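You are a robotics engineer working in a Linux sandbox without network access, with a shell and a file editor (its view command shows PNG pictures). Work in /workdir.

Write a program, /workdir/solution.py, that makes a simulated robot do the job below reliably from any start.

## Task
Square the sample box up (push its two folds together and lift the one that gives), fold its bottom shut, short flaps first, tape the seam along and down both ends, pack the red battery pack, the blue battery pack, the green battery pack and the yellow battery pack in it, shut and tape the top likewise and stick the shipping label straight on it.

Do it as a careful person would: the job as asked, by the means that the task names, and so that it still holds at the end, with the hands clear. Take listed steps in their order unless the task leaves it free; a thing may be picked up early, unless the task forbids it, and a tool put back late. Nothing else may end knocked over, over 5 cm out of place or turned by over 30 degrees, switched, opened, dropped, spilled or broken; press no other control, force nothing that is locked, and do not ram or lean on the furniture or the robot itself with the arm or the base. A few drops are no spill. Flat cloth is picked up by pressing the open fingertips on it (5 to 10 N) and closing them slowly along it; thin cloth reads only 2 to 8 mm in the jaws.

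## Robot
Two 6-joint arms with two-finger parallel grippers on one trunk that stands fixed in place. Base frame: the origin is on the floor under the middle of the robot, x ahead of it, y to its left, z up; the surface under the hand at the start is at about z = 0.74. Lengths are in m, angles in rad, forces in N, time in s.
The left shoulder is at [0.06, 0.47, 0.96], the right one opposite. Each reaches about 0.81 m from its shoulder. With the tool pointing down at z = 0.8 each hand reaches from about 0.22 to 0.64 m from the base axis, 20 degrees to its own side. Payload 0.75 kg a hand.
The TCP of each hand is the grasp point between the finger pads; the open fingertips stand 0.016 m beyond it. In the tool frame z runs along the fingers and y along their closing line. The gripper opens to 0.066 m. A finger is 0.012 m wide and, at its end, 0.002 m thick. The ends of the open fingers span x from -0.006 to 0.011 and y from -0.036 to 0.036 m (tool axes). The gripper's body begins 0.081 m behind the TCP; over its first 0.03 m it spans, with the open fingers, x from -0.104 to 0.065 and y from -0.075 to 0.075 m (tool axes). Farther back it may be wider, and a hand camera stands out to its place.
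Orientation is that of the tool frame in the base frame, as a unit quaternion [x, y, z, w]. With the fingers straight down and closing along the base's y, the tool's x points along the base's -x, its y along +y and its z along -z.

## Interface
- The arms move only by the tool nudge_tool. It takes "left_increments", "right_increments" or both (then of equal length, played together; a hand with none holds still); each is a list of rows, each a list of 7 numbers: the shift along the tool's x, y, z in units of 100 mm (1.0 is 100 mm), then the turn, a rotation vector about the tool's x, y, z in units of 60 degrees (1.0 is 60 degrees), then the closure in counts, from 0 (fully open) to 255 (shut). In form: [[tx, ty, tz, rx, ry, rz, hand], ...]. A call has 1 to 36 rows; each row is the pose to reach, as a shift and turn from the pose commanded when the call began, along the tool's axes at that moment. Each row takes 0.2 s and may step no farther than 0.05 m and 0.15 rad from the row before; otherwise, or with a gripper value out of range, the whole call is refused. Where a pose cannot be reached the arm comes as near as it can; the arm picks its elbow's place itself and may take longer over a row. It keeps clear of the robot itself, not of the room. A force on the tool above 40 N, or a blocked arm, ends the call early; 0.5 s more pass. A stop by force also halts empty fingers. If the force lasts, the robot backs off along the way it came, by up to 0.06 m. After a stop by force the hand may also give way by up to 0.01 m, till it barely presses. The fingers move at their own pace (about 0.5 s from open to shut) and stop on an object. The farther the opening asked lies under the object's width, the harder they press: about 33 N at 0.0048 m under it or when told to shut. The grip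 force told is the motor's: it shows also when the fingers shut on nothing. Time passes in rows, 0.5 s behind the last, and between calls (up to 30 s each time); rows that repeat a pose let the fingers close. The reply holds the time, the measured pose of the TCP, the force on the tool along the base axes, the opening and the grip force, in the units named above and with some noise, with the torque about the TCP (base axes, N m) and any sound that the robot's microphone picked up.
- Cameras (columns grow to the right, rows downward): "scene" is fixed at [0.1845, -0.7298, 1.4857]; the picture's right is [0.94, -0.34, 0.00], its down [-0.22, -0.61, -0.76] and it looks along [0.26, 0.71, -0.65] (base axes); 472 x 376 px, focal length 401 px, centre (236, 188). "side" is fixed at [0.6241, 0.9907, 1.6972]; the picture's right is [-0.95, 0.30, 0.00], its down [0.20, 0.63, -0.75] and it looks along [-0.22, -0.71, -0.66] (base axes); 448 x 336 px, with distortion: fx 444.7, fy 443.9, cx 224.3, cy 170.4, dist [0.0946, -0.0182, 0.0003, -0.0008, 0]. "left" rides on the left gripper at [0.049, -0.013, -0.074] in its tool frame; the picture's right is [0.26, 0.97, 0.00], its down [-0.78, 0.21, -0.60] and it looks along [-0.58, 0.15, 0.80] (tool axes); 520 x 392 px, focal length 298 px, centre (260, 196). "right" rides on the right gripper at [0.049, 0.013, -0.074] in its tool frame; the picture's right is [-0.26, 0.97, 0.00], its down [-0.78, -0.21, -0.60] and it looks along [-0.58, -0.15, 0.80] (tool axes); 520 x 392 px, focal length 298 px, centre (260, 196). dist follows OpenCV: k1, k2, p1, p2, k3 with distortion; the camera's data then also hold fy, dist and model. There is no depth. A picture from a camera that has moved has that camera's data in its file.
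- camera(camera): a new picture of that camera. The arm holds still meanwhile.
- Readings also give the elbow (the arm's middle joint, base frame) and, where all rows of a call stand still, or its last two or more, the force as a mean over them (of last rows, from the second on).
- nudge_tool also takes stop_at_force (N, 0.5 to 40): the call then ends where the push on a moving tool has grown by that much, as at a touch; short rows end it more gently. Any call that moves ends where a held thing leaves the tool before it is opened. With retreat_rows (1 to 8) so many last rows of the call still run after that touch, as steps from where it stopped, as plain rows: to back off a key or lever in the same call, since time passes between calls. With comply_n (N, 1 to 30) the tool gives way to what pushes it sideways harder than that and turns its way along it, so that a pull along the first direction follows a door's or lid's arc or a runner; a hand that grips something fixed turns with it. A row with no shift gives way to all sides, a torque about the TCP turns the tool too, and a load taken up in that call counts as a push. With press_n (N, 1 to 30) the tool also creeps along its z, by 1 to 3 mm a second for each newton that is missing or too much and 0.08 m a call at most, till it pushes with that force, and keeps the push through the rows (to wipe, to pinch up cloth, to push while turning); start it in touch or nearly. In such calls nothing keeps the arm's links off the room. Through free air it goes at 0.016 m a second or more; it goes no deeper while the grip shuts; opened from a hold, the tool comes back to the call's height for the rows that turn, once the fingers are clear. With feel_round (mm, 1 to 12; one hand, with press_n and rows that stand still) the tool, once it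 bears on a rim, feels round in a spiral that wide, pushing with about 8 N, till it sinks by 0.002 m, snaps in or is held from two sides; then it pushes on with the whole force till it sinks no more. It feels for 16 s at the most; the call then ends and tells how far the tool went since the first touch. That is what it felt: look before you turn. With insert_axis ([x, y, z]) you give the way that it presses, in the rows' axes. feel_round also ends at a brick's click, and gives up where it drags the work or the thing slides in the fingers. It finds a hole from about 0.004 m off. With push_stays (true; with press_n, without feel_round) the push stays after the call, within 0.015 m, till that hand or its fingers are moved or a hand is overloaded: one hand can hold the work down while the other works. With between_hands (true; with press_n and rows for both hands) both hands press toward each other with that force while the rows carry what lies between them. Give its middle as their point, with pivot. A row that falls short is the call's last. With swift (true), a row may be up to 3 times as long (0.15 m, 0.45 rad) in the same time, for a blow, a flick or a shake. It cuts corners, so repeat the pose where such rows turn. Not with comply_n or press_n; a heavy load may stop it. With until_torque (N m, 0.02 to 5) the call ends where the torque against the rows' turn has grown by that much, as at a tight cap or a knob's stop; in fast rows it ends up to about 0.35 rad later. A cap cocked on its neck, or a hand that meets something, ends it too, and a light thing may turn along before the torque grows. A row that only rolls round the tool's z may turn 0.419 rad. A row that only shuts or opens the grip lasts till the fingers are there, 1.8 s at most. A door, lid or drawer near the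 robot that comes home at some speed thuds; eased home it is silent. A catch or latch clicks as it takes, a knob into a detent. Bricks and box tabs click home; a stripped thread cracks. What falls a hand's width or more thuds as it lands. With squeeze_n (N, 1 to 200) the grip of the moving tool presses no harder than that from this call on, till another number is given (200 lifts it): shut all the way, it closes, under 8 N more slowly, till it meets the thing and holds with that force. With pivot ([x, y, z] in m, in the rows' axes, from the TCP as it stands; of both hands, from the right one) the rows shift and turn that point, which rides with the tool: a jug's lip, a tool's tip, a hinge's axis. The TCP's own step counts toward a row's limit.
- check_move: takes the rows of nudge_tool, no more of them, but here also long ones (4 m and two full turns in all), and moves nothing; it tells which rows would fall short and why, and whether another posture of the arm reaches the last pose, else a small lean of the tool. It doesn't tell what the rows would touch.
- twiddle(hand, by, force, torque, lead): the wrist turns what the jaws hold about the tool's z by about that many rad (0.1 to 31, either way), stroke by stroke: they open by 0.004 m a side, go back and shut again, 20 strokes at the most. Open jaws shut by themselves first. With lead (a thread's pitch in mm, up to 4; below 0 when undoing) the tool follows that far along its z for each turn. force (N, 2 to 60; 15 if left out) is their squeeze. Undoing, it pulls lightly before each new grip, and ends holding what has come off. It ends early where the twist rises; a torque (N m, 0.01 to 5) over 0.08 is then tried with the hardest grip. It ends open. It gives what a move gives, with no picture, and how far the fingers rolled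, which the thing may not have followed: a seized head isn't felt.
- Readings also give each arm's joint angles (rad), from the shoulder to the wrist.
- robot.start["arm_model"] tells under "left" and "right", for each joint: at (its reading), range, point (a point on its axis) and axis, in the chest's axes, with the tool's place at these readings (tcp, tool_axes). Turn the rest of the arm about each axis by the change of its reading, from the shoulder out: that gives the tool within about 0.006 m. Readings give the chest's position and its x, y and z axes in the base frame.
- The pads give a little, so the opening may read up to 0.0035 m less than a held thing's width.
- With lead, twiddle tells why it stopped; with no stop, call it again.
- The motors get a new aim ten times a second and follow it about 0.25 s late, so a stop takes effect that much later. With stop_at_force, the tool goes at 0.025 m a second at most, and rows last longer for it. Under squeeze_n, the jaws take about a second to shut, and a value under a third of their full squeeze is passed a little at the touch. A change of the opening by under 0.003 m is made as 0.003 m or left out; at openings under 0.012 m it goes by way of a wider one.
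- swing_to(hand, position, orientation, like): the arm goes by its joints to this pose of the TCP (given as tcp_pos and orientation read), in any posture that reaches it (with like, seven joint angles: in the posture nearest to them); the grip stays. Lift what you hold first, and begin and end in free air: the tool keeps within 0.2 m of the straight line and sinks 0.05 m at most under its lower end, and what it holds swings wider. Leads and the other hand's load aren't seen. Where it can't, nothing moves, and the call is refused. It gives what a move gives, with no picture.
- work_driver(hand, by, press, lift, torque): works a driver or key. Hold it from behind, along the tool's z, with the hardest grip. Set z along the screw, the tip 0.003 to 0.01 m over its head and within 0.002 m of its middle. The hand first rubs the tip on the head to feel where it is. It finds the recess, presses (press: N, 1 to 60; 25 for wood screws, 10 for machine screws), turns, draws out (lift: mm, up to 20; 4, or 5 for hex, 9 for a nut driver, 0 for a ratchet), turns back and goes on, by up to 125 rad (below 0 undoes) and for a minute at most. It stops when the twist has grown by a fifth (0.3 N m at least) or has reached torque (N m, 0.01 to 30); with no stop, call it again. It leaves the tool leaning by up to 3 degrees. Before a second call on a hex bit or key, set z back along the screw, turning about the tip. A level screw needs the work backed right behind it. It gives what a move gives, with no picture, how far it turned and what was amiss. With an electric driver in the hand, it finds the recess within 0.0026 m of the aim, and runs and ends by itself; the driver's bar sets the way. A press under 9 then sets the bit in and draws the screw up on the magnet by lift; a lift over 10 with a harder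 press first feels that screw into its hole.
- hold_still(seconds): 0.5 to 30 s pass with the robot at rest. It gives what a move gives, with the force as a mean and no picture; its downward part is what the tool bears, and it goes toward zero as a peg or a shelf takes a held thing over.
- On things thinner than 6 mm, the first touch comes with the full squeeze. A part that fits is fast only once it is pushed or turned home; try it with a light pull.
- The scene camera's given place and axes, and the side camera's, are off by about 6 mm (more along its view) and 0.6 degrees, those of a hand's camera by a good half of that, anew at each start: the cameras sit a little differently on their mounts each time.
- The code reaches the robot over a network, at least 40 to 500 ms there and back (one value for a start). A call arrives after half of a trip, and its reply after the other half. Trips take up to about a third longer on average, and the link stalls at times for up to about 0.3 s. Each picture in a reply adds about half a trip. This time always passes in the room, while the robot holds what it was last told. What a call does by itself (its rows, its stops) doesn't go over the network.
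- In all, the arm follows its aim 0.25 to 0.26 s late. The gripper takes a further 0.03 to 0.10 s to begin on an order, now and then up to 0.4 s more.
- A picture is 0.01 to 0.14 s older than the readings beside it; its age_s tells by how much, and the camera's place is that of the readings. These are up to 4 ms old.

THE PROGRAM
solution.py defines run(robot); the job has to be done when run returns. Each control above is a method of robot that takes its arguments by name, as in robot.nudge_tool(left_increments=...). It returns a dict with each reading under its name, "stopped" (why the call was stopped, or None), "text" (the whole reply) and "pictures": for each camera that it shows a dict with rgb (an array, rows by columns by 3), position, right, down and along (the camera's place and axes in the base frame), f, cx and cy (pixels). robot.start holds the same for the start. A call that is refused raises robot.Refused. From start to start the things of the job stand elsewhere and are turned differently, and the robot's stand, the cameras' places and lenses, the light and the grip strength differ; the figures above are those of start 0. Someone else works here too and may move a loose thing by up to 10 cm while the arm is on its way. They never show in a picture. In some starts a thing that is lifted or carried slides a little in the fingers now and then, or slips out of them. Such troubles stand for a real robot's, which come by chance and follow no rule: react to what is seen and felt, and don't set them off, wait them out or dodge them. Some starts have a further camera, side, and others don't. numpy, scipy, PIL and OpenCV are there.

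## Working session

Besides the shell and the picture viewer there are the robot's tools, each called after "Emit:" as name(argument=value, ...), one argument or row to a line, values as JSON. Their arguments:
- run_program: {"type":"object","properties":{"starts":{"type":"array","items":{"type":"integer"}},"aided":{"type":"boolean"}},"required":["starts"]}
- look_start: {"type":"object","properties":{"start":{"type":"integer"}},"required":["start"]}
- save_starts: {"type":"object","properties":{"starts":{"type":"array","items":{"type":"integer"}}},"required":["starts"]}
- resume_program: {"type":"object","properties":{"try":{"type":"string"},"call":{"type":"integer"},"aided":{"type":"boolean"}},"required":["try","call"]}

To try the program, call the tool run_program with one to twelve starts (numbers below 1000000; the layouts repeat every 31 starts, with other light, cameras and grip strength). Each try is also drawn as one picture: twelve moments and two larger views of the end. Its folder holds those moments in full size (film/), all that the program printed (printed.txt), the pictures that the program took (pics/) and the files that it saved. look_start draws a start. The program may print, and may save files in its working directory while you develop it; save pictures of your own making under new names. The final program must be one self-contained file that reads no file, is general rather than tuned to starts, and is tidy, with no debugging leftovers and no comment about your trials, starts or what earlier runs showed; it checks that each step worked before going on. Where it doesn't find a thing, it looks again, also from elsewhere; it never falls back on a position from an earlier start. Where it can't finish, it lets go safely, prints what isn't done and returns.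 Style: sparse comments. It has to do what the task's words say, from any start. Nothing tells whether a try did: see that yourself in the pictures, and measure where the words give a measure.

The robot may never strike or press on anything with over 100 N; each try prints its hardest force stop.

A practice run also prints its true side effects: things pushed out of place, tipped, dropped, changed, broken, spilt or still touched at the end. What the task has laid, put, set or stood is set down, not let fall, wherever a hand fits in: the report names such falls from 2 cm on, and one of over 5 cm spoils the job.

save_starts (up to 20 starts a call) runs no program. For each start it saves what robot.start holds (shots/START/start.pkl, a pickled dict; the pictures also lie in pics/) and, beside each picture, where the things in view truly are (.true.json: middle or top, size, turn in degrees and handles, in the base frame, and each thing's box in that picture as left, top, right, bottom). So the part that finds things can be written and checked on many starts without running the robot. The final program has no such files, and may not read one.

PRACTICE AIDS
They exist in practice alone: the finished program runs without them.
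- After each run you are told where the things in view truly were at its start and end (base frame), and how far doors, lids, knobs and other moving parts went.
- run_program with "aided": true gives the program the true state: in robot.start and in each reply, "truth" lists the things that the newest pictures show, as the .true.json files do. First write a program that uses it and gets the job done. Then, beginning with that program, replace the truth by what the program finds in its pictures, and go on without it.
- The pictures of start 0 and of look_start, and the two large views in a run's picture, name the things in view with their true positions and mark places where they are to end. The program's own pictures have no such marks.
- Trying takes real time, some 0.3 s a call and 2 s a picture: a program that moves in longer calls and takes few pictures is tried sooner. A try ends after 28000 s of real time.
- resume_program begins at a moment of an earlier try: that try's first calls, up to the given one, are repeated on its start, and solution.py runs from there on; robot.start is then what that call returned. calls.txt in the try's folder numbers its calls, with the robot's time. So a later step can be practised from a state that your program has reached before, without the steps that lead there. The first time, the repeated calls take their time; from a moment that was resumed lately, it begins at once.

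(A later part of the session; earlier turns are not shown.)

```bash
cd /workdir; sed -n 1,450p p/e_job.py
```

```text
# ---------------------------------------------------------------- the job

PACKS = 'red', 'blue', 'green', 'yellow'
FLAT_STATION = np.array([0.375, -0.125, rad(-90)])
FOLD_STATION = np.array([0.365, -0.045, rad(90)])
TAPE_STATION = np.array([0.362, -0.04, 0])
PACK_STATION = np.array([0.365, -0.015, rad(2)])
WORK_AREA = flat(0.36, -0.14, 0), (0.15, 0.235, 1)
OPEN_BOX = flat(*PACK_STATION), (0.114, 0.127, 1)
HALF_LENGTH, HALF_WIDTH = Carton.LONG + Carton.BOARD, Carton.WIDE + Carton.BOARD
SURVEY = {'left': [[-0.43, 0.46, 1.76, 1.05, 1.83, 0.33], [0.18, -0.12, 2.21, 1.17, 0.63, 0.8],
                   [-0.18, 0.9, 0.92, 1.21, 1.79, 1.51], [0.31, 0.81, 0.83, 1.1, 1.19, 1.62],
                   [1.19, 0.75, 0.73, -0.37, 1.66, 2.35], [1.32, 0.36, 1.27, -0.22, 1.68, 1.35],
                   [0.98, -0.1, 2.42, -1.92, 0.52, -0.39], [1.35, -0.42, 2.39, -1.03, 0.76, -1.27],
                   [1.3, 0.96, 0.66, -1.1, 1.85, -1.86], [0.21, 0.39, 1.34, 0.43, 1.64, -1.08],
                   [0.82, 0.19, 1.59, -0.26, 1.78, -0.61]],
          'right': [[0.54, -0.13, 2.4, 1.71, 0.45, -0.16], [0.04, 0.83, 0.81, 1.1, 1.87, 0.85],
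                    [0.13, -0.11, 2.15, 0.74, 0.37, 2.58], [1.29, 0.08, 2.03, -0.75, 0.35, 2.57],
                    [0.34, 0.98, 0.52, 0.77, 1.58, 2.57], [1.33, 0.7, 0.57, -0.18, 1.93, 1.05],
                    [1.07, -0.03, 2.41, -1.97, 0.47, -0.27], [1.17, 0.98, 0.53, -0.93, 1.8, -1.09],
                    [0.99, 0.46, 1.28, -0.41, 1.92, -1.16], [0.27, 0.87, 0.76, 0.77, 1.8, -0.22],
                    [-0.09, 0.01, 1.77, 0.11, 1.45, 0.69]]}


def up(T, height):
    return shift(T, Z * height)


def dots(half, spacing=0.02):
    """Points spread over a level rectangle."""
    return np.array(list(product(*[np.linspace(-w, w, int(2 * w / spacing) + 2) for w in half[:2]], [0])))


class Bench:
    """Where the things on the table are, as last seen."""

    def __init__(self, rig):
        self.rig, self.model, self.at = rig, {}, {}

    def note(self, name, model, x):
        self.model[name], self.at[name] = model, np.array(x, float)
        self.rig.blocks[name] = model.bulk(self.at[name])

    def place(self, name):
        return self.model[name].place(self.at[name])

    def scan(self):
        rig, shots = self.rig, []
        for h in HANDS:
            rig.park(h)
        for h in HANDS:
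            for q in np.array(SURVEY[h]):
                if rig.room(h, q)[0] > 0:
                    rig.go(h, q)
                    view, q = rig.shoot(h)
                    shots.append((h, q, view))
            rig.park(h)
        return shots

    def survey(self):
        rig, shots = self.rig, self.scan()
        calibrate(rig.arm, shots)
        views = [view for *_, view in shots]
        things = {'box': (FlatCarton(), np.r_[FLAT_STATION, FlatCarton.REST]), 'gun': (Gun(), [0.45, -0.55, 0, 0]),
                  'label': (Label(), [0.6, 0.1, 0, 0]), **{name: (Pack(name), [0.45, 0.1, 0, 0]) for name in PACKS}}
        fits = {name: model.fit(views, np.array(x, float), 0.45) for name, (model, x) in things.items()}
        heights = [snap(views, things[name][0], x, np.r_[0.01, 0.01, 0.1, 0.02, [0.002] * (len(x) - 4)],
                        (10, 7, 5, 3, 2, 2))[0][[0, 1, 3]] for name, (x, _) in fits.items()]
        self.level(np.array(heights), views)
        for name, (x, _) in fits.items():
            self.note(name, things[name][0], things[name][0].refine(views, x * (np.arange(len(x)) != 3))[0])
        grid, wood, seen = top_view(views, 'brown', TABLE, 0.005)
        bare = (wood > 0.6) & seen
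        for name in ('box',) + PACKS:
            bare |= outside(rig.blocks[name][0], grid) < 0.012
        self.bare = cv2.distanceTransform(cv2.morphologyEx(bare.astype(np.uint8), cv2.MORPH_CLOSE, np.ones((3, 3))),
                                          cv2.DIST_L2, 5) * 0.005
        rig.floor = 0.79

    def level(self, heights, views):
        """Corrects the calibration so that the things lie on a level table at its height."""
        A = np.c_[np.ones(len(heights)), heights[:, 0] - 0.45, heights[:, 1]]
        z, sx, sy = least_squares(lambda p: np.r_[(A @ p - heights[:, 2]) / 0.001, p / [0.02, 0.015, 0.015]],
                                  np.zeros(3), loss='soft_l1').x
        M = inv(up(about(np.array([0.45, 0, TABLE]), turn([sy, -sx, 0], 1)), z))
        for arm in self.rig.arm.values():
            arm.mount = M @ arm.mount
        for view in views:
            view.place = M @ view.place

    def find(self, name, *guesses, hands=HANDS):
        """Looks at a thing, from new places if need be; guesses are (model, parameters). Tells which one holds."""
        guesses = [(model, np.array(x, float)) for model, x in guesses or [(self.model[name], self.at[name])]]
        self.rig.blocks[name] = [block for model, x in guesses for block in model.bulk(x)]
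        for attempt in range(3):
            views = self.watch(*guesses[0], hands, attempt) if attempt < 2 else [view for *_, view in self.scan()]
            for span in (0.01, 0.14 if attempt < 2 else 0.6):
                fits = [model.fit(views, x, span) for model, x in guesses]
                k = int(np.argmax([score for _, score in fits]))
                if fits[k][1] > guesses[k][0].enough:
                    self.note(name, guesses[k][0], fits[k][0])
                    self.views = views
                    return k
        raise Trouble('the %s is not to be seen' % name)

    def watch(self, model, x, hands, attempt):
        """A view for each of the hands from its side, by the other hand if it cannot get there."""
        target, far, views = model.place(x)[:3, 3], (0.24 if isinstance(model, Slab) else 0.37) + 0.04 * attempt, []
        for h in hands:
            way = lean([0.55 + SIDE[h] * (0.5 - attempt), -SIDE[h], 0], 35) if len(hands) > 1 or attempt else None
            try:
                views.append(self.rig.look(h, target, way, far))
            except Trouble:
                self.rig.park(h)
                views.append(self.rig.look(OTHER[h], target, way, far))
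        return views

    def unmoved(self, name, h):
        """A last look from just over the thing."""
        view = self.rig.shoot(h)[0]
        model, before = self.model[name], self.at[name]
        x, share = snap([view], model, before, model.spread * 0.3, (12, 8, 5, 3, 3))
        return share > 0.6 * model.enough + 0.04 and np.linalg.norm(x[:2] - before[:2]) < 0.005

    def room(self, points, skip=(), blocks=()):
        """How far points on the table are from the things."""
        blocks = list(blocks) + [block for name in self.model if name not in skip for block in self.rig.blocks[name]]
        return np.min([np.min([outside(block, points + Z * z) for z in (0.01, 0.075)], 0) for block in blocks], 0)

    def bareness(self, points):
        """How far points on the table are from its edges and from the things that are no part of the job."""
        return sample(self.bare, ((points - ground_map(TABLE, 0.005)[0, 0]) / 0.005)[..., 1::-1])


class Job:
    def __init__(self, robot):
        self.rig = Rig(robot)
        self.bench = Bench(self.rig)
        self.holding, self.packed = {}, []

    def attempt(self, action, *args):
        for last in (False, False, True):
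            try:
                return action(*args)
            except Trouble as trouble:
                print('trouble:', trouble)
                self.recover()
                if last:
                    raise

    def recover(self):
        """Sets down what is held and takes the hands away."""
        for h in HANDS:
            self.rig.arm[h].point = TIP
            try:
                if h in self.holding:
                    self.holding.pop(h)()
                self.lift(h)
            except Trouble as trouble:
                print('trouble:', trouble)
        for h in HANDS:
            self.rig.park(h)

    def lift(self, h):
        rig = self.rig
        for rise in (0.1, 0.05, 0.02):
            q = rig.arm[h].moved(rig.goal[h], rise * unit(Z - 0.5 * rig.aim(h)[:3, 2] * [1, 1, 0]))
            if rig.arm[h].margin(q) > 0:
                return rig.sweep(h, q, step=0.015)

    # ------------------------------------------------------------ packs

    def nearer(self, point):
        return min(HANDS, key=lambda h: np.linalg.norm(point - self.rig.arm[h].base))

    def find_pack(self, name, hand=None):
        """It may also lie on the table, on another pack or in the box."""
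        bench = self.bench
        heights = [bench.model[name].height] + [Pack.THICK * k for k in (1, 2, 3)]
        heights = [z for k, z in enumerate(heights) if k == 0 or abs(z - heights[0]) > 0.01]
        bench.find(name, *[(Pack(name, z), bench.at[name]) for z in heights],
                   hands=[hand or self.nearer(bench.place(name)[:3, 3])])

    def grips(self, name, pitches):
        """Tool poses relative to the pack, and their costs."""
        P = self.bench.place(name)
        for pitch, k, along in product(pitches, (1, -1), (0, -0.015, 0.015)):
            tips = apply(P, [[along + x, y, -0.01] for x in (-0.008, 0.008) for y in (-0.038, 0.038)])
            crowding = max(0, 0.006 - self.bench.room(tips, [name]).min())
            yield tip([along, 0, -0.005], lean(X, pitch), k * Y), abs(pitch) / 40 + 25 * abs(along) + 150 * crowding

    def upright_reach(self, points, h):
        return np.linalg.norm((points - self.rig.arm[h].base)[..., :2], axis=-1) < 0.57

    def free_spots(self, name, h):
        """Costs, poses and heights for a pack out of the way of the work and in easy reach."""
        bench, here = self.bench, self.at(name)
        spots = np.array(list(product(np.arange(0.23, 0.62, 0.01), np.arange(-0.4, 0.45, 0.01), np.arange(6) * np.pi / 6)))
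        spots = spots[self.upright_reach(spots * [1, 1, 0], h) & (outside(OPEN_BOX, spots * [1, 1, 0]) > 0.09)]
        body, fingers = (local @ turn(Z, spots[:, 2]).transpose(0, 2, 1) + (spots * [1, 1, 0] + Z * TABLE)[:, None]
                         for local in (dots(bench.model[name].half), dots((0.008, 0.04), 1)))
        room = np.min([bench.room(body, [name], [WORK_AREA]).min(1), bench.bareness(body).min(1) - 0.003,
                       bench.room(fingers, [name]).min(1), bench.bareness(fingers).min(1)], 0)
        cost = np.linalg.norm(spots[:, :2] - here[:2], axis=1) + 0.01 * np.abs(wrap(spots[:, 2] - here[2], np.pi))
        cost += 6 * np.maximum(0, 0.015 - room)
        found = [(cost[k], spots[k], Pack.THICK) for k in np.argsort(cost) if room[k] > 0.003][:24:6]
        for base in PACKS[PACKS.index(name) + 1:]:
            x, height = self.at(base), bench.model[base].height + Pack.THICK
            if not self.in_the_way(base) and self.upright_reach(x * [1, 1, 0], h) and not self.covered(base):
                found.append((0.1 + 10 * height + 3 * max(0, 0.2 - x[1]), x, height))
        return found

    def covered(self, name):
        return any(self.bench.model[other].height > self.bench.model[name].height
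                   and np.linalg.norm(self.at(other)[:2] - self.at(name)[:2]) < 0.03 for other in PACKS)

    def at(self, name):
        return self.bench.at[name][:3]

    def in_the_way(self, name):
        P = self.bench.place(name)
        return outside(WORK_AREA, apply(P, dots(self.bench.model[name].half))).min() < 0 or outside(OPEN_BOX, P[:3, 3]) < 0.08

    def easiest(self, options, skip=()):
        """Of options (hand, path, cost, ...): the one that is easiest to do, and its first posture."""
        found = []
        for h in HANDS:
            own = [option for option in options if option[0] == h]
            try:
                k, q, cost = self.rig.choose(h, [option[1] for option in own], [option[2] for option in own],
                                             (*skip, OTHER[h]))
                found.append((cost, own[k], q))
            except Trouble:
                pass
        return min(found, key=lambda e: e[0])[1:] if found else (None, None)

    def approach(self, name, option, q):
        """Brings the hand to the second pose of its path and checks that the thing is still there."""
        rig, (h, path, *_) = self.rig, option
        rig.park(OTHER[h])
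        rig.go(h, q, OPEN)
        rig.follow({h: path[1]})
        rig.settle(h)
        if self.bench.unmoved(name, h):
            return True
        rig.follow({h: path[0]})
        return False

    def carry(self, name, option, q):
        """Takes a pack along a path: over, near, grip, ..., near, down. Tells whether it was there to be taken."""
        rig, (h, path, _, model, x) = self.rig, option
        if not self.approach(name, option, q):
            return False
        rig.follow({h: path[2]}, step=0.01)
        rig.settle(h, tries=1, near=0.002)
        rig.jaws(h, SHUT)
        held = inv(path[2]) @ self.bench.place(name)
        try:
            rig.arm[h].carry([[k * 0.035, 0, 0.01, 0.032] for k in (-1, 0, 1)], 1.8)
            for T in path[3:-1]:
                if not 0.044 < rig.width[h] < 0.056:
                    raise Trouble('the %s pack is not in the fingers' % name)
                rig.follow({h: T})
            rig.settle(h)
            rig.follow({h: up(path[-1], -0.002)}, step=0.004, rest=1)
        except Trouble as trouble:
            print('trouble:', trouble)
            self.bench.note(name, self.bench.model[name], np.r_[plan(rig.now(h) @ held), 0])
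            rig.arm[h].carry()
            rig.jaws(h, OPEN)
            self.lift(h)
            return False
        self.bench.note(name, model, np.r_[x, 0])
        rig.arm[h].carry()
        rig.jaws(h, OPEN)
        rig.follow({h: path[-2:-4:-1]})
        return True

    def set_aside(self, name):
        P, options = self.bench.place(name), []
        level = TABLE + 0.03 + max(self.bench.model[other].height for other in PACKS if other not in self.packed)
        grips = list(self.grips(name, (0, -12, 12, -25, 25, -40, 40)))
        for h in HANDS:
            for cost, x, height in self.free_spots(name, h):
                x = np.r_[x[:2], self.at(name)[2] + wrap(x[2] - self.at(name)[2], np.pi)]
                D = flat(*x, TABLE + height - Pack.THICK / 2)
                if self.bench.room(np.linspace(P[:3, 3], D[:3, 3], 9) * [1, 1, 0] + Z * TABLE, ('box', 'gun') + PACKS).min() < 0.04:
                    cost += 1
                for L, more in grips:
                    A, E = P @ L, D @ L
                    high = [up(T, level - S[2, 3]) for T, S in ((A, P), (E, D))]
                    options.append((h, [up(A, 0.08), up(A, 0.035), A, *high, up(E, 0.008), E], 4 * cost + more,
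                                    Pack(name, height), x))
        option, q = self.easiest(options, [name])
        if option:
            return self.carry(name, option, q)
        goals = sorted((spot for h in HANDS for spot in self.free_spots(name, h) if spot[2] < 0.03), key=lambda e: e[0])
        if not goals:
            raise Trouble('there is no room for the %s pack' % name)
        return self.drag(name, [goals[0][1]], np.pi)

    def tidy(self, needed):
        """Sets packs aside, the last to be packed first, so that they can lie on one another if room is short."""
        for _ in range(12):
            names = [name for name in PACKS[::-1] if needed(name) and not self.covered(name)]
            if not names:
                return
            name = next((name for name in names if any(self.free_spots(name, h) for h in HANDS)), None)
            if name is None:
                raise Trouble('there is no room for the packs')
            self.find_pack(name)
            if needed(name) and self.set_aside(name):
                self.find_pack(name)
        raise Trouble('the packs cannot be set aside')

    def far_off(self, name):
        x = self.at(name) * [1, 1, 0]
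        return min(np.linalg.norm((x - arm.base)[:2]) for arm in self.rig.arm.values()) > 0.585

    def pack(self, name):
        """The packs go crosswise in one stack, between the short flaps."""
        bench = self.bench
        self.find_box()
        top, a, b = self.rim()
        model = Pack(name, Carton.BOARD + Pack.THICK * (len(self.packed) + 1))
        x = np.r_[top[:2], np.arctan2(b[1], b[0])]
        for _ in range(4):
            self.find_pack(name)
            options = []
            for h, k, (L, cost) in product(HANDS, (1, -1), self.grips(name, [0])):
                A = bench.place(name) @ L
                D = tip(np.r_[top[:2], TABLE + model.height - 0.015], -Z, k * a)
                over = [up(shift(D, b * SIDE[h] * y), z - D[2, 3]) for y, z in ((0.07, 0.935), (0, 0.875))]
                out = up(shift(A, (self.rig.arm[h].base - A[:3, 3]) * [0.08, 0.08, 0]), 0.925 - A[2, 3])
                options.append((h, [up(A, 0.08), up(A, 0.035), A, up(A, 0.05), out, *over, up(D, 0.008), D], cost, model, x))
            option, q = self.easiest(options, [name, *self.packed])
            if not option:
                self.set_aside(name)
            elif self.carry(name, option, q):
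                self.rig.follow({option[0]: option[1][5]})
                self.find_pack(name, option[0])
                if np.linalg.norm(self.at(name)[:2] - top[:2]) > 0.05:
                    raise Trouble('the %s pack is not in the box' % name)
                self.packed.append(name)
                return
        raise Trouble('the %s pack cannot be packed' % name)

    def drag(self, name, stations, period=2 * np.pi):
        """Slides a flat thing by pressing the open fingertips on it."""
        rig, here = self.rig, self.at(name)
        height = TABLE + self.bench.model[name].height
        stations = [here] + [np.r_[x[:2], here[2] + wrap(x[2] - here[2], period)] for x in stations]
        options = []
        for h, tilt, k in product(HANDS, (0, -18, 18, -35, 35, -43, 43, -50, 50), (1, -1)):
            way = [flat(*x, height) @ tip([0, 0, 0], lean(Y, tilt), k * X) for x in stations]
            options.append((h, [up(way[0], 0.08), up(way[0], 0.035), *way, up(way[-1], 0.07)], abs(tilt) / 25))
        option, q = self.easiest(options, [name])
        if not option:
            raise Trouble('the %s is out of reach' % name)
        if not self.approach(name, option, q):
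            return False
        h, path, _ = option
        rig.follow({h: [path[2], (path[2], -7 * Z)]}, step=0.006)
        for A, B in zip(path[2:], path[3:-1]):
            force = 3 * unit(B[:3, 3] - A[:3, 3] + 1e-9) - 7 * Z
            rig.follow({h: [(A, force), (B, force)]}, step=0.01, swing=0.05)
        rig.follow({h: path[-2:]}, step=0.012)
        self.bench.note(name, self.bench.model[name], np.r_[stations[-1], self.bench.at[name][3:]])
        return True

    # ------------------------------------------------------------ the box

    def find_box(self, *guesses):
        return self.bench.find('box', *guesses)

    def flaps(self):
        return np.degrees(self.bench.at['box'][5:])

    def expect(self, long=None, short=None):
        x = self.bench.at['box'].copy()
        for k, angle in ((5, long), (7, short)):
            if angle is not None:
                x[k:k + 2] = rad(angle)
        return self.bench.model['box'], x

    def rim(self):
        """The middle of the upright box at the height of the long flaps' hinges, its length and its width axis."""
        B = self.bench.place('box')
        return B[:3, 3] + Z * Carton.RIM, B[:3, 0], B[:3, 1]

    def bring_box(self):
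        goal = FLAT_STATION + Y * np.clip(self.at('gun')[1] + 0.46, -0.06, 0)
        for attempt in range(6):
            self.find_box()
            here = self.at('box')
            if (np.abs(here - goal) < [0.014, 0.018, 0.26 + 0.03 * attempt]).all():
                return
            beyond = goal + (goal - here) * [0.04, 0.08, 0] + Z * np.clip(goal[2] - here[2], -0.2, 0.2)
            ways = [[here + (beyond - here) * share, beyond]
                    for share in ([0.5, 0.5, 0.5], [0.9, 0.1, 0.9], [0.1, 0.9, 0.1], [0.9, 0.1, 0.1], [0.3, 0.3, 0.9])]

            def room(way):
                poses = [flat(*x) for a, b in zip([here] + way, way) for x in np.linspace(a, b, 7)[1:]]
                points = np.vstack([apply(T, dots((0.187, 0.121), 0.03)) for T in poses])
                return min(0.02, self.bench.room(points, ['box']).min())

            self.drag('box', max(ways, key=room))
        raise Trouble('the flat box does not come to its place')

    def choices(self, paths):
        return {h: self.rig.choose(h, paths[h], None, ('box', OTHER[h])) for h in HANDS}

    def both(self, paths, grips):
        """Brings both hands to the starts of their paths, each given as a list of choices; tells which were taken."""
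        rig, chosen = self.rig, self.choices(paths)
        if rig.room('left', chosen['left'][1])[0] < min(0.04, rig.room('left', chosen['left'][1], skip=['right'])[0]):
            rig.park('right')
        for h, grip in zip(HANDS, grips):
            rig.go(h, chosen[h][1], grip)
        return {h: chosen[h][0] for h in HANDS}

    def square(self):
        for attempt in range(5):
            skew = np.degrees(self.bench.at['box'][4])
            if -9 < skew < 3.5 + attempt:
                return
            if attempt and skew > 82:
                self.bring_box()
            self.bend_box()
        raise Trouble('the box is not square')

    def bend_box(self):
        """The left hand stops one fold; the right pushes the other up, then holds the box bent past square."""
        rig, x = self.rig, self.bench.at['box']
        s, first = turn(Z, x[2]) @ X, 90 - np.degrees(x[4])
        c = np.r_[x[:2], TABLE] - s * Carton.WIDE * np.sin(x[4])

        def stop(d, z):
            return tip(c + s * (d - Carton.LONG) + Z * z, lean(s, 35), -s, TIP - 0.001 * Y)

        def fold(angle):
            return c + s * (Carton.LONG + 0.15 * np.cos(rad(angle))) + Z * (Carton.BOARD + 0.15 * np.sin(rad(angle)))

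        def prod(angle, out=0.0, z=0.0):
            depth = np.interp(angle, [12, 35], [0.0005, 0.013])
            return tip(fold(angle) + s * out + Z * z, lean(-s, 20), -s, TIP - 0.033 * Y - depth * Z)

        def pushed(angle, force):
```

```bash
cd /workdir; sed -n 451,900p p/e_job.py
```

```text
            return prod(angle), force * unit(c - Carton.LONG * s + Z * Carton.BOARD - fold(angle))

        def roof(angle, lift=0.0):
            p = fold(angle) - s * np.interp(angle, [90, 120], [0.06, 0.056]) + Z * (Carton.BOARD + lift)
            return tip(p, lean(-s, np.interp(angle, [100, 125], [14, 7])), -s, TIP + 0.033 * Y)

        self.both({'left': [[stop(-0.005, 0.08), stop(0, 0)]],
                   'right': [[prod(first, 0.01, 0.07), prod(first), roof(90), roof(140)]]}, (SHUT, OPEN))
        rig.follow({'left': stop(-0.007, 0.008), 'right': prod(first, 0.012, 0.004)}, step=0.01)
        rig.settle(*HANDS)
        rig.follow({'left': [stop(-0.005, 0), (stop(-0.005, 0), -4 * Z)], 'right': [prod(first, 0.006)] * 2}, step=0.004)
        rig.settle('right')
        c = c - s * 0.004
        S = stop(-0.001, 0)
        for angle, force in ((2, 0), (2, 15), (6, 15), (12, 14), (25, 8)) * bool(first < 8):
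            rig.follow({'left': (S, max(0, force - 3) * s - 4 * Z), 'right': pushed(angle, force)}, step=0.004)
        rig.follow({'left': [(S, -4 * Z)] * 4, 'right': [pushed(angle, 4) for angle in np.linspace(max(first, 40), 82, 4)]},
                   step=0.01)
        rig.follow({'right': [(roof(85), -2 * s), (roof(85), -2 * s - 5 * Z)]}, step=0.005)
        rig.follow({'left': [stop(-0.002, 0.002), stop(-0.05, 0.05), stop(-0.13, 0.2)]})
        for angle, force in ((95, 5), (110, 3), (125, 1), (137, 0)):
            rig.follow({'right': [(roof(angle - 7), -force * Z - s), (roof(angle), -force * Z)]}, step=0.01)
        rig.wait(np.clip(0.5 * (90 - first), 1, 5))
        rig.follow({'right': [roof(125, 0.002), roof(110, 0.005), roof(100, 0.015), roof(100, 0.08)]}, step=0.008)
        guesses = [(Carton('side'), np.r_[(c + s * Carton.WIDE * np.sin(a))[:2], x[2], 0, a, np.zeros(4)])
                   for a in rad([0, -9, 9, 20, 35, 50, 65])]
        self.find_box(*guesses, (FlatCarton(), np.r_[(c + s * Carton.WIDE)[:2], x[2], FlatCarton.REST]))

    def tipping(self, model, goal, hold):
        """The motions of the box, the way from it to the left hand, and each hand's choice of holds and paths."""
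        B, G = self.bench.place('box'), model.place(goal)
        lengthwise = abs(B[1, 0]) > 0.7
        n = unit((B[:3, 0] if lengthwise else B[:3, 1]) * [1, 1, 0])
        n, half = n * np.sign(n[1]), HALF_LENGTH if lengthwise else HALF_WIDTH
        c = apply(B, hold)
        spin = wrap(goal[2] - np.arctan2(n[1], n[0]), np.pi / 2)
        end = G[:3, 3] + turn(Z, spin) @ turn(n, np.pi / 2) @ (c - B[:3, 3])
        stations = [(c + 0.012 * Z, 0), *[([0.355, c[1] + (end[1] - c[1]) * t, TABLE + 0.172], t) for t in np.linspace(0, 1, 7)],
                    (end + 0.012 * Z, 1), (end, 1)]
        motions = [pose(p, turn(Z, spin * t) @ turn(n, np.pi / 2 * t)) @ pose(-c) for p, t in stations]
        d, holds, paths = lean(np.cross(n, Z), 60), {h: [] for h in HANDS}, {h: [] for h in HANDS}
        for (h, k), slant, flip in product(SIDE.items(), (25, 33, 40), (1, -1)):
            z, y = d * np.sin(rad(slant)) - k * n * np.cos(rad(slant)), flip * np.cross(d, n)
            point = np.array([0.009 if frame(z, y)[:, 0] @ n * k < 0 else -0.003, 0, 0.016])
            T = tip(c + k * n * half, z, y, point)
            holds[h].append((T, point))
            paths[h].append([shift(T, k * n * 0.04 + Z * 0.1), T, *[M @ T for M in motions]])
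        return motions, n, holds, paths

    def tip_box(self, model, station, hold):
        """Takes the box between both hands, tips it a quarter turn away and sets it down as near the station as fits."""
        rig, bench = self.rig, self.bench
        for dy in (0, -0.03, -0.06, -0.09, -0.12, 0.03):
            goal = np.r_[station + Y * dy, np.zeros(6)]
            motions, n, holds, paths = self.tipping(model, goal, hold)
            try:
                taken, T = self.both(paths, (SHUT, OPEN)), {}
                break
            except Trouble:
                pass
        else:
            raise Trouble('there is no room to turn the box over')
        for h in HANDS:
            T[h], rig.arm[h].point = holds[h][taken[h]]

        def squeezed(M):
            return {h: (M @ T[h], -7 * k * M[:3, :3] @ n) for h, k in SIDE.items()}

        rig.follow({h: shift(T[h], k * n * 0.012) for h, k in SIDE.items()})
        rig.settle(*HANDS, near=0.002)
        rig.follow({h: [T[h], squeezed(np.eye(4))[h]] for h in HANDS}, step=0.005)
        rig.follow({h: [squeezed(M)[h] for M in motions[:-1]] for h in HANDS}, step=0.012, swing=0.07)
        down = motions[-1]
        for h in HANDS:
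            rig.steer(h, down[:3, :3] @ n)
        rig.follow(squeezed(down), step=0.004, rest=1)
        rig.follow({h: [shift(down @ T[h], k * down[:3, :3] @ n * y + Z * z) for y, z in ((0, 0), (0.015, 0), (0.05, 0.1))]
                    for h, k in SIDE.items()}, step=0.012)
        for h in HANDS:
            rig.arm[h].point = TIP
        if self.find_box((model, goal), (bench.model['box'], bench.at['box'])):
            raise Trouble('the box did not turn over')

    def stand_up(self):
        self.tip_box(Carton('upright'), FOLD_STATION, np.zeros(3))

    def lay_on_end(self):
        self.tip_box(Carton('end', 90), np.array([0.35, self.at('box')[1], 0]), -0.015 * Z)

    def set_upright(self):
        self.tip_box(Carton('upright', 90), self.station(), -0.015 * Z)

    def station(self):
        """The place for packing, shifted if the tape gun would come near the label feeder."""
        spots = PACK_STATION + np.outer(np.arange(-4, 5) * 0.01, Y)
        heads = np.array([apply(flat(*x), dots((0.02, 0.035), 0.01) + X * (HALF_LENGTH + 0.035)) for x in spots])
        room = self.bench.room(heads, ('box', 'gun') + PACKS).min(1)
        return spots[np.argmin(np.abs(spots - PACK_STATION)[:, 1] + 3 * np.maximum(0, 0.012 - room))]

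    def slide_box(self, station):
        """Slides and turns the standing box by one long flap."""
        rig = self.rig
        for _ in range(4):
            top, a, b = self.rim()
            here = self.at('box')
            goal = np.r_[station[:2], here[2] + wrap(station[2] - here[2] - 0.7, np.pi) + 0.7]
            if (np.abs(here - goal) < [0.008, 0.012, 0.06]).all():
                return
            options = []
            for h, (side, angle), k in product(HANDS, zip((b, -b), rad(self.flaps())), (1, -1)):
                T = tip(top + side * (0.0768 - 0.05 * np.sin(angle)) + Z * 0.05, -Z, k * side)
                way = [up(flat(*x), 0.002) @ inv(flat(*here)) @ T for x in np.linspace(here, goal, 9)]
                options.append((h, [up(T, 0.06), T, *way], 3 * abs(angle)))
            option, q = self.easiest(options, ['box'])
            if not option:
                raise Trouble('the box is out of reach')
            h, (_, T, *way), _ = option
            rig.park(OTHER[h])
            rig.go(h, q, 110)
            rig.follow({h: up(T, 0.035)})
            rig.settle(h)
            rig.follow({h: T}, step=0.01)
            rig.jaws(h, SHUT)
            rig.follow({h: way}, step=0.008, swing=0.06)
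            rig.settle(h, tries=1)
            rig.jaws(h, 110)
            rig.follow({h: up(way[-1], 0.06)})
            model, x = self.expect()
            self.find_box((model, np.r_[station, x[3:] if abs(goal[2] - station[2]) < 1 else x[[3, 4, 6, 5, 8, 7]]]))
        raise Trouble('the box does not come to its place')

    def fold_short_flaps(self):
        for attempt in range(4):
            if self.flaps()[2:].min() > 87 - attempt:
                return
            self.bend_short_flaps()
        raise Trouble('a short flap stands up again')

    def bend_short_flaps(self):
        """Both are held bent far in, so that they stay down."""
        rig = self.rig
        top, a, b = self.rim()
        top, first = top - Z * (Carton.RIM - Carton.LOW_RIM), np.clip(self.flaps()[2:].min() - 5, 0, 80)
        ends = {self.nearer(top + a): a, OTHER[self.nearer(top + a)]: -a}

        def press(h, angle, way=None):
            e, radius, (flip, more) = ends[h], np.interp(angle, [60, 130], [0.055, 0.042]), way or taken[h]
            n = e * np.cos(rad(angle)) + Z * np.sin(rad(angle))
            z = lean(-e, np.interp(angle, [95, 145], [20, 4]))
            if e[0] > 0.7:
                z = a * np.tan(rad(np.interp(angle, [0, 90, 130], [8, 0, -3]))) - Z
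                z = z - SIDE[h] * b * np.tan(rad(more + np.interp(angle, [0, 60, 130], [32, 24, 14])))
            p = top + e * 0.1118 + (Z * np.cos(rad(angle)) - e * np.sin(rad(angle))) * radius + n * 0.003
            return tip(p, z, flip * a), -n * 0.16 / radius

        def outside_flap(h, z, way=None):
            T, force = press(h, first, way)
            return shift(T, Z * z - 0.015 * unit(force))

        ways = list(product((1, -1), (0, 4)))
        paths = {h: [[outside_flap(h, 0.03 + first / 1500, way), outside_flap(h, 0, way)]
                     + [press(h, angle, way)[0] for angle in np.linspace(first, 152, 6)] for way in ways] for h in HANDS}
        taken = {h: ways[k] for h, k in self.both(paths, (SHUT, SHUT)).items()}
        rig.follow({h: outside_flap(h, 0) for h in HANDS})
        rig.settle(*HANDS, near=0.002)
        rig.follow({h: [press(h, angle) for angle in np.linspace(first, 90, 7)] for h in HANDS}, step=0.008)
        for h in HANDS:
            rig.steer(h, Z)
        rig.follow({h: [press(h, angle) for angle in np.linspace(100, 152, 6)] for h in HANDS}, step=0.008)
        rig.wait(5 if first < 45 else 2)
        rig.follow({h: [press(h, 125)[0], press(h, 100)[0], shift(press(h, 90)[0], Z * 0.1 + k * Y * 0.04)]
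                    for h, k in SIDE.items()}, step=0.01)
        self.find_box(self.expect(short=90))

    def on_long_flap(self, h, angle, outer, slant):
        """The tool pose with the fingertips on the outer or inner face of a long flap, and the way to push."""
        top, a, b = self.rim()
        e = SIDE[h] * b
        n = (e * np.cos(rad(angle)) + Z * np.sin(rad(angle))) * (1 if outer else -1)
        p = top + e * 0.0768 + (Z * np.cos(rad(angle)) - e * np.sin(rad(angle))) * 0.055 + n * (0.002 if outer else 0.004)
        return tip(p, lean(-e, slant), b), -n

    def fold_long_flaps(self):
        rig, first = self.rig, self.flaps()[:2].min()

        def press(h, angle, force=None):
            T, way = self.on_long_flap(h, angle, True, np.interp(angle, [-45, 0, 60], [55, 35, 30]))
            return T, way * (5 * np.clip((angle - first) / 60 + 0.1, 0, 1) if force is None else force)

        def off(h, y, z):
            return shift(press(h, first)[0], SIDE[h] * self.rim()[2] * y + Z * z)

        self.both({h: [[off(h, 0.05, 0.04), press(h, first)[0], press(h, 90)[0]]] for h in HANDS}, (SHUT, SHUT))
        rig.follow({h: [off(h, 0.04, 0), shift(press(h, first)[0], -0.008 * press(h, first, 1)[1])] for h in HANDS})
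        rig.settle(*HANDS, near=0.002)
        rig.follow({h: [press(h, angle) for angle in np.linspace(first, 80, 13)] + [press(h, 90), press(h, 90, 11)]
                    for h in HANDS}, step=0.008, rest=1)
        rig.follow({h: [press(h, angle)[0] for angle in (85, 65, 45)] + [shift(press(h, 45)[0], Z * 0.06 + k * Y * 0.1)]
                    for h, k in SIDE.items()}, step=0.012)
        self.find_box(self.expect(long=50, short=90))
        if self.flaps()[:2].min() < 38:
            raise Trouble('a long flap stands up again')

    def spread_long_flaps(self):
        rig = self.rig

        def press(h, angle):
            T, way = self.on_long_flap(h, angle, False, np.interp(angle, [-60, 0], [35, 20]))
            return T, way * 4 * np.clip(-angle / 50, 0, 1)

        def inside(h, z):
            return shift(press(h, 0)[0], Z * z - SIDE[h] * self.rim()[2] * 0.012)

        self.both({h: [[inside(h, 0.05), inside(h, 0), press(h, -85)[0]]] for h in HANDS}, (SHUT, SHUT))
        rig.settle(*HANDS, near=0.002)
        rig.follow({h: [inside(h, 0)] + [press(h, angle) for angle in np.linspace(0, -85, 9)] for h in HANDS},
                   step=0.008, rest=1)
        rig.follow({h: [press(h, -60)[0], press(h, -38)[0], up(press(h, -25)[0], 0.07)] for h in HANDS}, step=0.012)
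        self.find_box(self.expect(long=-40))
        if self.flaps()[:2].max() > -25:
            raise Trouble('the long flaps are not spread')

    # ------------------------------------------------------------ tape

    def gun_grip(self):
        """The posture for gripping the gun's handle; the hand may lie a little askew to spare its wrist."""
        arm, G, found = self.rig.arm['right'], self.bench.place('gun'), []
        for tilt, yaw, roll in product((27, 23, 31, 20, 34), (0, 2, -2, 4, -4), (0, 2.5, -2.5)):
            L = tip(HeldGun.PINCH, lean(X, tilt), -Y)
            for q in arm.postures(G @ about(L[:3, 3], turn(Z, rad(yaw)) @ turn(X, rad(roll))) @ L):
                merit = min(arm.margin(q), 0.3) + min(abs(q[4]), 0.12) - 0.3 * (q[3] + q[5] > -1.5)
                found.append((merit - 0.008 * abs(tilt - 27) - 0.015 * abs(yaw) - 0.03 * abs(roll), q, inv(L)))
        if not found:
            raise Trouble('the tape gun is out of reach')
        return max(found, key=lambda e: e[0])[1:]

    def take_gun(self):
        rig, bench, h = self.rig, self.bench, 'right'
        arm = rig.arm[h]
        for _ in range(3):
            bench.find('gun', hands=[h])
            q, H = self.gun_grip()
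            back = -arm.tool(q)[:3, 2]
            rig.go(h, arm.moved(q, back * 0.06 + Z * 0.06), OPEN)
            rig.sweep(h, arm.moved(q, back * 0.045))
            rig.settle(h)
            if bench.unmoved('gun', h):
                break
            rig.sweep(h, arm.moved(q, back * 0.06 + Z * 0.06))
        else:
            raise Trouble('the tape gun is not where it was seen')
        rig.sweep(h, q, grip=60, step=0.008)
        rig.settle(h)
        rig.jaws(h, SHUT)
        self.gun_rest, self.holding[h] = q, self.return_gun
        self.hold_gun(H)
        rig.blocks['gun'] = []
        rig.sweep(h, arm.moved(q, Z * 0.04), step=0.008)
        rig.sweep(h, arm.moved(q, Z * 0.14), step=0.015)

    def hold_gun(self, H):
        arm = self.rig.arm['right']
        if not 0.016 < self.rig.width['right'] < 0.028:
            raise Trouble('the tape gun is not in the fingers')
        self.gun = H
        arm.carry(np.c_[apply(H, Gun.BALLS[:, :3]), Gun.BALLS[:, 3]], 4.0, apply(H, [0.02, 0, 0.025]))
        arm.point = apply(H, Gun.ROLLER)

    def measure_gun(self):
        view = self.rig.shoot('right')[0]
        view.place = self.rig.arm['right'].eye
        model = HeldGun(self.gun)
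        x, share = snap([view], model, np.zeros(6), model.spread, (25, 15, 8, 5, 3))
        self.hold_gun(model.place(x))

    def return_gun(self):
        rig, h = self.rig, 'right'
        arm, q = rig.arm[h], self.gun_rest
        self.holding.pop(h, None)
        if rig.width[h] > 0.012:
            rig.go(h, arm.moved(q, Z * 0.14), step=0.025)
            rig.sweep(h, arm.moved(q, Z * 0.015), step=0.015)
            rig.settle(h)
            rig.sweep(h, arm.moved(q, Z * 0.001), step=0.004)
        arm.carry()
        arm.point = TIP
        rig.jaws(h, 60)
        rig.sweep(h, arm.moved(rig.goal[h], 0.06 * (Z - rig.aim(h)[:3, 2])), step=0.02)
        self.bench.note('gun', self.bench.model['gun'], self.bench.at['gun'])

    def tape(self):
        """One strip: up the far end, along the seam while the left hand holds the flaps, and down the near end."""
        rig, h, radius, force = self.rig, 'right', 0.012, 6
        top, a, b = self.rim()
        top, W = top + Z * Carton.BOARD / 2, HALF_LENGTH + radius

        def roll(d, z, pitch, along=0.0, down=0.0):
            R = turn(b, rad(pitch)) @ np.column_stack([a, Z, -b])
            return pose(top + a * d + Z * z - R @ Gun.ROLLER, R) @ inv(self.gun), a * along - Z * down

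        def run(*stations, step=0.004, rest=0, pressing=None):
            rig.follow({h: [roll(*station) for station in stations]}, step=step, swing=0.06, rest=rest)
            if pressing is None:
                rig.settle(h, tries=2, near=0.0015)
            else:
                rig.steer(h, pressing)

        def astride(z):
            return tip(top - a * 0.015 + Z * z, lean(a, 40), b, [-0.003, 0, 0.016])

        def beside(k, y, z):
            return tip(top + b * y + Z * z, lean(-b, 40), k * a)

        rig.park('left')
        self.take_gun()
        start = shift(roll(0.14, 0.07, 65)[0], -b * 0.14)
        postures = [q for q in rig.arm[h].postures(start) if q[4] < 0]
        if not postures:
            raise Trouble('the seam is out of reach')
        rig.go(h, postures[0], step=0.025)
        self.measure_gun()
        rig.enter('left', [[astride(0.07), astride(0)]], OPEN, skip=['box'])
        rig.settle('left', near=0.002)
        rig.follow({'left': [astride(0.045), (astride(0.015), -6 * Z)]}, step=0.008)
        rig.steer('left', Z)
        rig.follow({'left': [(astride(0), -10 * Z), (astride(0), -15 * Z)]}, step=0.006)
        run((0.14, 0.07, 80), (W + 0.008, 0.03, 82), step=0.02)
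        run((W + 0.007, -0.036, 82), step=0.008)
        run((W, -0.036, 82), (W, -0.036, 82, -force), rest=2, pressing=a)
        for z in (-0.022, -0.008):
            run((W, z, 82, -force, -1), step=0.003, pressing=a)
        run((W, -0.006, 82), (W, radius + 0.002, 82))
        run((W - 0.017, radius + 0.003, 82))
        run((W - 0.017, radius, 82), (W - 0.017, radius, 82, 0, force), rest=1, pressing=Z)
        for d in (0.085, 0.055):
            run((d, radius, 82, -1, force), step=0.005, pressing=Z)
        rig.follow({'left': [astride(0.005), shift(astride(0.04), -a * 0.02)]}, step=0.01)
        k, q, _ = rig.choose('left', [[beside(k, 0.09, 0.04), beside(k, 0.056, 0)] for k in (1, -1)], skip=['box', h])
        k = (1, -1)[k]
        rig.sweep('left', q, grip=OPEN)
        rig.follow({'left': beside(k, 0.056, 0.02)})
        rig.settle('left', tries=1, near=0.002)
        rig.follow({'left': [beside(k, 0.056, 0.002), (beside(k, 0.056, 0.002), -12 * Z)]}, step=0.006)
        for d, pitch in ((0.04, 55), (0.01, 30), (-0.03, 30), (-0.07, 32), (-0.108, 35)):
            run((d, radius, pitch, -1, force), step=0.006, pressing=Z)
        run((-0.11, radius, 35), (-W - 0.003, radius, 35), (-W - 0.003, -0.008, 35))
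        run((-W, -0.008, 35), (-W, -0.008, 35, force), rest=1, pressing=a)
        for z in (-0.026, -0.045):
            run((-W, z, 35, force, 1), pressing=a)
        rig.follow({h: [roll(-W, -0.045, 35), roll(-W - 0.008, -0.041, 35), roll(-W - 0.012, 0.085, 35)]}, step=0.01)
        rig.follow({'left': [beside(k, 0.056, 0.01), beside(k, 0.17, 0.1)]})
        self.bench.note('box', *self.expect(long=90))
        self.return_gun()
        self.find_box()
        if self.flaps()[:2].min() < 80:
            raise Trouble('the tape does not hold the flaps')

    # ------------------------------------------------------------ label

    def label_paths(self):
        """Ways to draw the label off its feeder, more steeply if the box is near, and to lay it on the box."""
        L, options = self.bench.place('label'), []
        middle = flat(*self.at('box'), self.rim()[0][2] + Carton.BOARD / 2) @ pose(0.008 * X)
        for h, k, pitch, yaw in product(HANDS, (1, -1), (65, 55, 45, 35), (0, 12, 24)):
            way = turn(Z, rad(-SIDE[h] * yaw)) @ X
            top = middle @ pose(np.clip(0.015 * SIDE[h] - middle[1, 3], -0.03, 0.03) * Y)

            def held(d, z, pitch):
                return tip([d, 0, z], lean(way, pitch), k * Z)

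            A = L @ held(-0.048, 0, pitch)
            draw = [up(shift(A, -0.045 * A[:3, 2]), 0.04), shift(A, -0.025 * A[:3, 2]), A]
            draw += [L @ held(-0.048 - d, z + t * (65 - pitch) / 1000, pitch + t * (63 - pitch))
                     for d, z, t in ((0.015, 0.01, 0.15), (0.04, 0.03, 0.5), (0.08, 0.05, 0.85), (0.12, 0.11, 1))]
            lay = [top @ held(d, z, 63)
                   for d, z in ((-0.031, 0.1), (-0.031, 0.065), (-0.039, 0.045), (-0.045, 0.02), (-0.048, 0.007))]
            options.append((h, draw + lay[:1], (65 - pitch) / 15 + yaw / 12, lay, top))
        return options

    def stick_label(self):
        rig, bench = self.rig, self.bench
        for name in self.packed:
            rig.blocks[name] = []
        for _ in range(3):
            bench.find('label', hands=[self.nearer(bench.place('label')[:3, 3])])
            option, q = self.easiest(self.label_paths(), ['label'])
            if not option:
                raise Trouble('the label is out of reach')
            if self.approach('label', option, q):
                break
        else:
            raise Trouble('the label is not where it was seen')
        h, draw, _, lay, goal = option
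        other = OTHER[h]
        rig.jaws(h, 155)
        rig.follow({h: draw[2]}, step=0.008)
        rig.settle(h)
        rig.jaws(h, SHUT)
        rig.follow({h: draw[3:]}, step=0.008)
        rig.settle(h)
        rig.follow({h: lay[1:]}, step=0.005)
        rig.settle(h, tries=1)

        def dab(k, slant, d, y, z):
            return goal @ tip([d, y, z], lean(SIDE[h] * Y, slant), k * X)

        ways = list(product((1, -1), (15, 30, 45)))
        places = (-0.025, 0), (-0.046, 0), (-0.046, 0.025), (-0.046, -0.025), (0.045, -0.025), (0.045, 0.025)
        way = ways[rig.enter(other, [[dab(*way, 0.035, 0, 0.06)] + [dab(*way, *p, 0) for p in places] for way in ways],
                             SHUT, [slant / 30 for _, slant in ways], ['box', h])]

        def press(d, y):
            rig.follow({other: [dab(*way, d, y, 0.012), dab(*way, d, y, 0), (dab(*way, d, y, 0), -7 * Z)]}, step=0.008, rest=1)

        def lift(d, y):
            rig.follow({other: [dab(*way, d, y, 0), dab(*way, d, y, 0.012)]})

        press(0.04, 0)
        lift(0.04, 0)
        press(0, 0)
        rig.jaws(h, 215)
        rig.follow({h: [shift(lay[-1], goal[:3, 0] * d + Z * z) for d, z in ((-0.012, 0), (-0.022, 0.008), (-0.03, 0.06))]},
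                   step=0.005)
        lift(0, 0)
        rig.park(h)
        for d, y in places:
            press(d, y)
            lift(d, y)
        rig.follow({other: dab(*way, 0.035, 0, 0.07)})
        rig.blocks['feeder'] = rig.blocks['label']
        bench.find('label', (Label(goal[2, 3] - TABLE), np.r_[plan(goal), 0]), hands=[h])
        if abs(wrap(self.at('label')[2] - plan(goal)[2], np.pi)) > rad(10):
            print('the label is not straight')

    def steps(self):
        def closing(end):
            return [('fold the short %s flaps' % end, self.fold_short_flaps),
                    *[('turn the box for taping', self.slide_box, TAPE_STATION)] * (end == 'bottom'),
                    ('fold the long %s flaps' % end, self.fold_long_flaps), ('tape the ' + end, self.tape)]

        return [('find the things', self.bench.survey), ('clear the place for the box', self.tidy, self.in_the_way),
                ('bring the box to its place', self.bring_box), ('fetch the far packs', self.tidy, self.far_off),
                ('square the box up', self.square), ('stand the box bottom up', self.stand_up), *closing('bottom'),
                ('tip the box on its end', self.lay_on_end), ('set the box upright', self.set_upright),
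                ('place the box for packing', lambda: self.slide_box(self.station())),
                ('spread the top flaps', self.spread_long_flaps),
                *[('pack the %s battery pack' % name, self.pack, name) for name in PACKS], *closing('top'),
                ('stick the label on', self.stick_label)]
```

```bash
cd /workdir; cat ed.py lglib.py; cat runs/046_start0/out.txt | cut -c1-220; head -3 runs/047*/out.txt; sed -n 170,180p runs/046_start0/calls.txt | cut -c1-200
```

```text
def sub(f,a,b):
    f='/workdir/p/'+f; s=open(f).read(); assert s.count(a)==1,(f,s.count(a),a); open(f,'w').write(s.replace(a,b))
def cut(f,a,b,new):
    f='/workdir/p/'+f; s=open(f).read(); i=s.index(a); j=s.index(b,i+1) if b else len(s); open(f,'w').write(s[:i]+new+s[j:])
exec(open('off.py').read())
class U(pickle.Unpickler):
    def persistent_load(self,name): return globals()[name]
def ld(run,f='log.pkl'): return U(open('/workdir/runs/%s/%s'%(run,f),'rb')).load()
def job_at(run,k): return ld(run,'ck%02d.pkl'%k)[0]
def unpack(p):
    png,f,mid,place,free=p; rgb=cv2.imdecode(png,1); v=View(dict(rgb=rgb,f=f,cx=mid[0]+.5,cy=mid[1]+.5),place); v.free=np.unpackbits(free)[:rgb.shape[0]*rgb.shape[1]].reshape(rgb.shape[:2]).astype(np.float32); return v
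def show(run,a,b,hands=HANDS,pt=TIP):
    L,F=ld(run); rig=job_at(run,int(sorted(glob.glob('runs/%s/ck*'%run))[-1][-6:-4])).rig
    for e in L:
        if a<=e['n']<=b and e['call']!='camera':
            rig.take(e['reply']); s='%d %s'%(e['n'],','.join(w for w in e['where'][:2]))
            for h in hands:
                if h+'_increments' in e['args']:
                    A=rig.arm[h].tool(e['goal'][h]); N=rig.now(h); p=apply(N,pt)
                    s+=' | %s at %s miss %s rot %s push %s F %s w %.1f'%(h[0],(p*1000).round().astype(int),((p-apply(A,pt))*1000).round().astype(int),np.degrees(rotvec(N[:3,:3]@A[:3,:3].T)).round().astype(int),e['push'][h].round().astype(int),rig.force(h).round().astype(int),rig.width[h]*1000)
            if '|' in s: print(s.replace('  ',' ').replace('  ',' ').replace('[ ','['),e['reply']['stopped'] or '',' '.join('%s %.0f'%(t['name'][11:],t['now']) for t in e['reply'].get('truth') or [] if t['name'] in WATCH))
WATCH=['sample box right wall']
def overlay(f,xs,scale=1.5,model=None):
    ims=[]
    for p in f['views'][-1][:4]:
        v=unpack(p); im=None; m=model or f['guesses'][f['k'] if isinstance(f['k'],int) else 0][0]
        for x,c in zip(xs,((0,255,0),(255,0,255),(0,255,255))):
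            P,_=m.lines(x); im=draw(v,P[m.visible(x,P,v)],scale,c,im)
        ims.append(im)
    return ims
def getf(run,n): return [f for f in ld(run)[1] if f['n']==n][-1]
def tru(f): return np.where(np.isnan(f['true']),f['x'],f['true'])
== 0 find the things [0] t=0
  gauge [-0.4 -1.1  0. ] -0.09
  box share 0.51 at 430.2 -170.1 -71.1 0.7 | err 0.7 -0.7 0.2 0.8
  gun share 0.78 at 438.9 -451.1 6.3 -0.2 | err 0.0 0.1 0.4 -0.2
  label share 0.79 at 606.4 196.2 4.9 0.1 | err -0.5 -0.4 -0.1 -0.2
  red share 0.95 at 333.5 132.6 -12.8 -0.5 | err -0.2 -0.4 0.3 -0.5
  blue share 0.97 at 301.4 309.9 -67.0 0.2 | err 0.4 -0.1 0.1 0.2
  green share 0.93 at 472.8 111.6 17.8 -0.4 | err 0.1 0.8 -0.1 -0.4
  yellow share 0.88 at 460.1 235.9 10.1 0.1 | err 0.2 0.1 0.2 0.1
== 1 clear the place for the box [70] t=159
  [73] green k=0 looks=1 share 1.00 at 473.6 110.9 17.7 -1.2 | err 0.8 0.1 -0.2 -1.2
  [81] near green True share 1.00 moved 0.0 0.7 -0.0 0.1
  [95] green k=0 looks=1 share 0.81 at 343.1 209.9 -0.1 -0.5 | err 4.2 -0.1 0.0 -0.5
  [98] red k=0 looks=1 share 0.99 at 334.3 132.4 -12.8 -0.9 | err 0.5 -0.6 0.3 -0.9
  [106] near red True share 1.00 moved 0.2 0.1 0.0 0.0
  [121] red k=0 looks=1 share 1.00 at 309.1 420.3 0.2 -0.3 | err 0.9 0.3 0.3 -0.3
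== 2 bring the box to its place [122] t=273
  [128] box k=0 looks=1 share 0.46 at 429.6 -168.9 -71.5 -0.1 87.8 -0.0 -0.1 0.0 -0.1 | err 0.1 0.5 -0.2 -0.1 -0.1 -0.0 -0.1 nan -0.1
  [135] near box True share 0.40 moved 0.3 1.0 0.3 0.0
  [145] box k=0 looks=1 share 0.43 at 381.7 -129.1 -79.6 1.3 87.8 -0.0 -0.1 0.0 -0.1 | err -0.3 -1.1 0.1 1.2 -0.1 -0.0 -0.2 nan -0.1
== 3 fetch the far packs [146] t=324
== 4 square the box up [147] t=324
  [177] box k=0 looks=1 share 0.51 at 370.2 -53.7 -78.1 0.4 -0.9 -0.8 -0.6 0.3 -0.7 | err -0.7 -0.3 0.1 0.3 0.0 -0.8 -0.6 0.3 -0.7
== 5 stand the box bottom up [178] t=400
  [194] box k=0 looks=1 share 0.50 at 367.0 -49.5 90.9 -0.6 1.9 1.0 -2.0 -0.1 -1.3 | err -0.5 0.3 -0.1 -1.4 0.5 1.0 -2.0 -0.1 -1.3
== 6 fold the short bottom flaps [195] t=473
  [210] box k=0 looks=1 share 0.51 at 367.4 -47.5 91.4 0.1 1.8 0.5 -1.4 80.9 80.6 | err -0.2 0.6 -0.1 -0.7 0.2 0.5 -1.4 -0.8 -1.9
== 7 turn the box for taping [211] t=512
  [229] box k=0 looks=1 share 0.53 at 366.8 -41.1 -0.6 0.7 3.6 0.0 -0.7 81.3 75.5 | err -0.7 0.3 0.1 -0.1 1.1 0.0 -0.6 -1.1 -6.1
== 8 fold the long bottom flaps [230] t=554
   [237] ['fold_long_flaps:1617', 'follow:322'] stopped in row 12 (left hand): the force on the tool passed its limit at 42 N (the readings are from after the stop); the commanded pose is now the measured one
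FAILED Stopped('stopped in row 12 (left hand): the force on the tool passed its limit at 42 N (the readings are from after the stop); the commanded pose is now the measured one') [('fold_long_flaps', 1617), ('follow', 32
resumed /workdir/runs/046_start4/ck06.pkl 419.8 422.1
== 6 fold the short bottom flaps [224] t=420
  [234] box k=None looks=0 share 0.00 at 406.7 -48.9 102.7 -0.5 11.1 1.1 -1.2 90.0 90.0 
170 383.5 s hold_still
171 389.1 s nudge_tool
172 392.9 s nudge_tool
173 394.5 s nudge_tool
174 395.0 s camera
175 398.2 s nudge_tool
176 399.8 s nudge_tool
177 400.3 s camera
178 422.1 s camera
179 427.1 s nudge_tool
180 432.2 s nudge_tool
```

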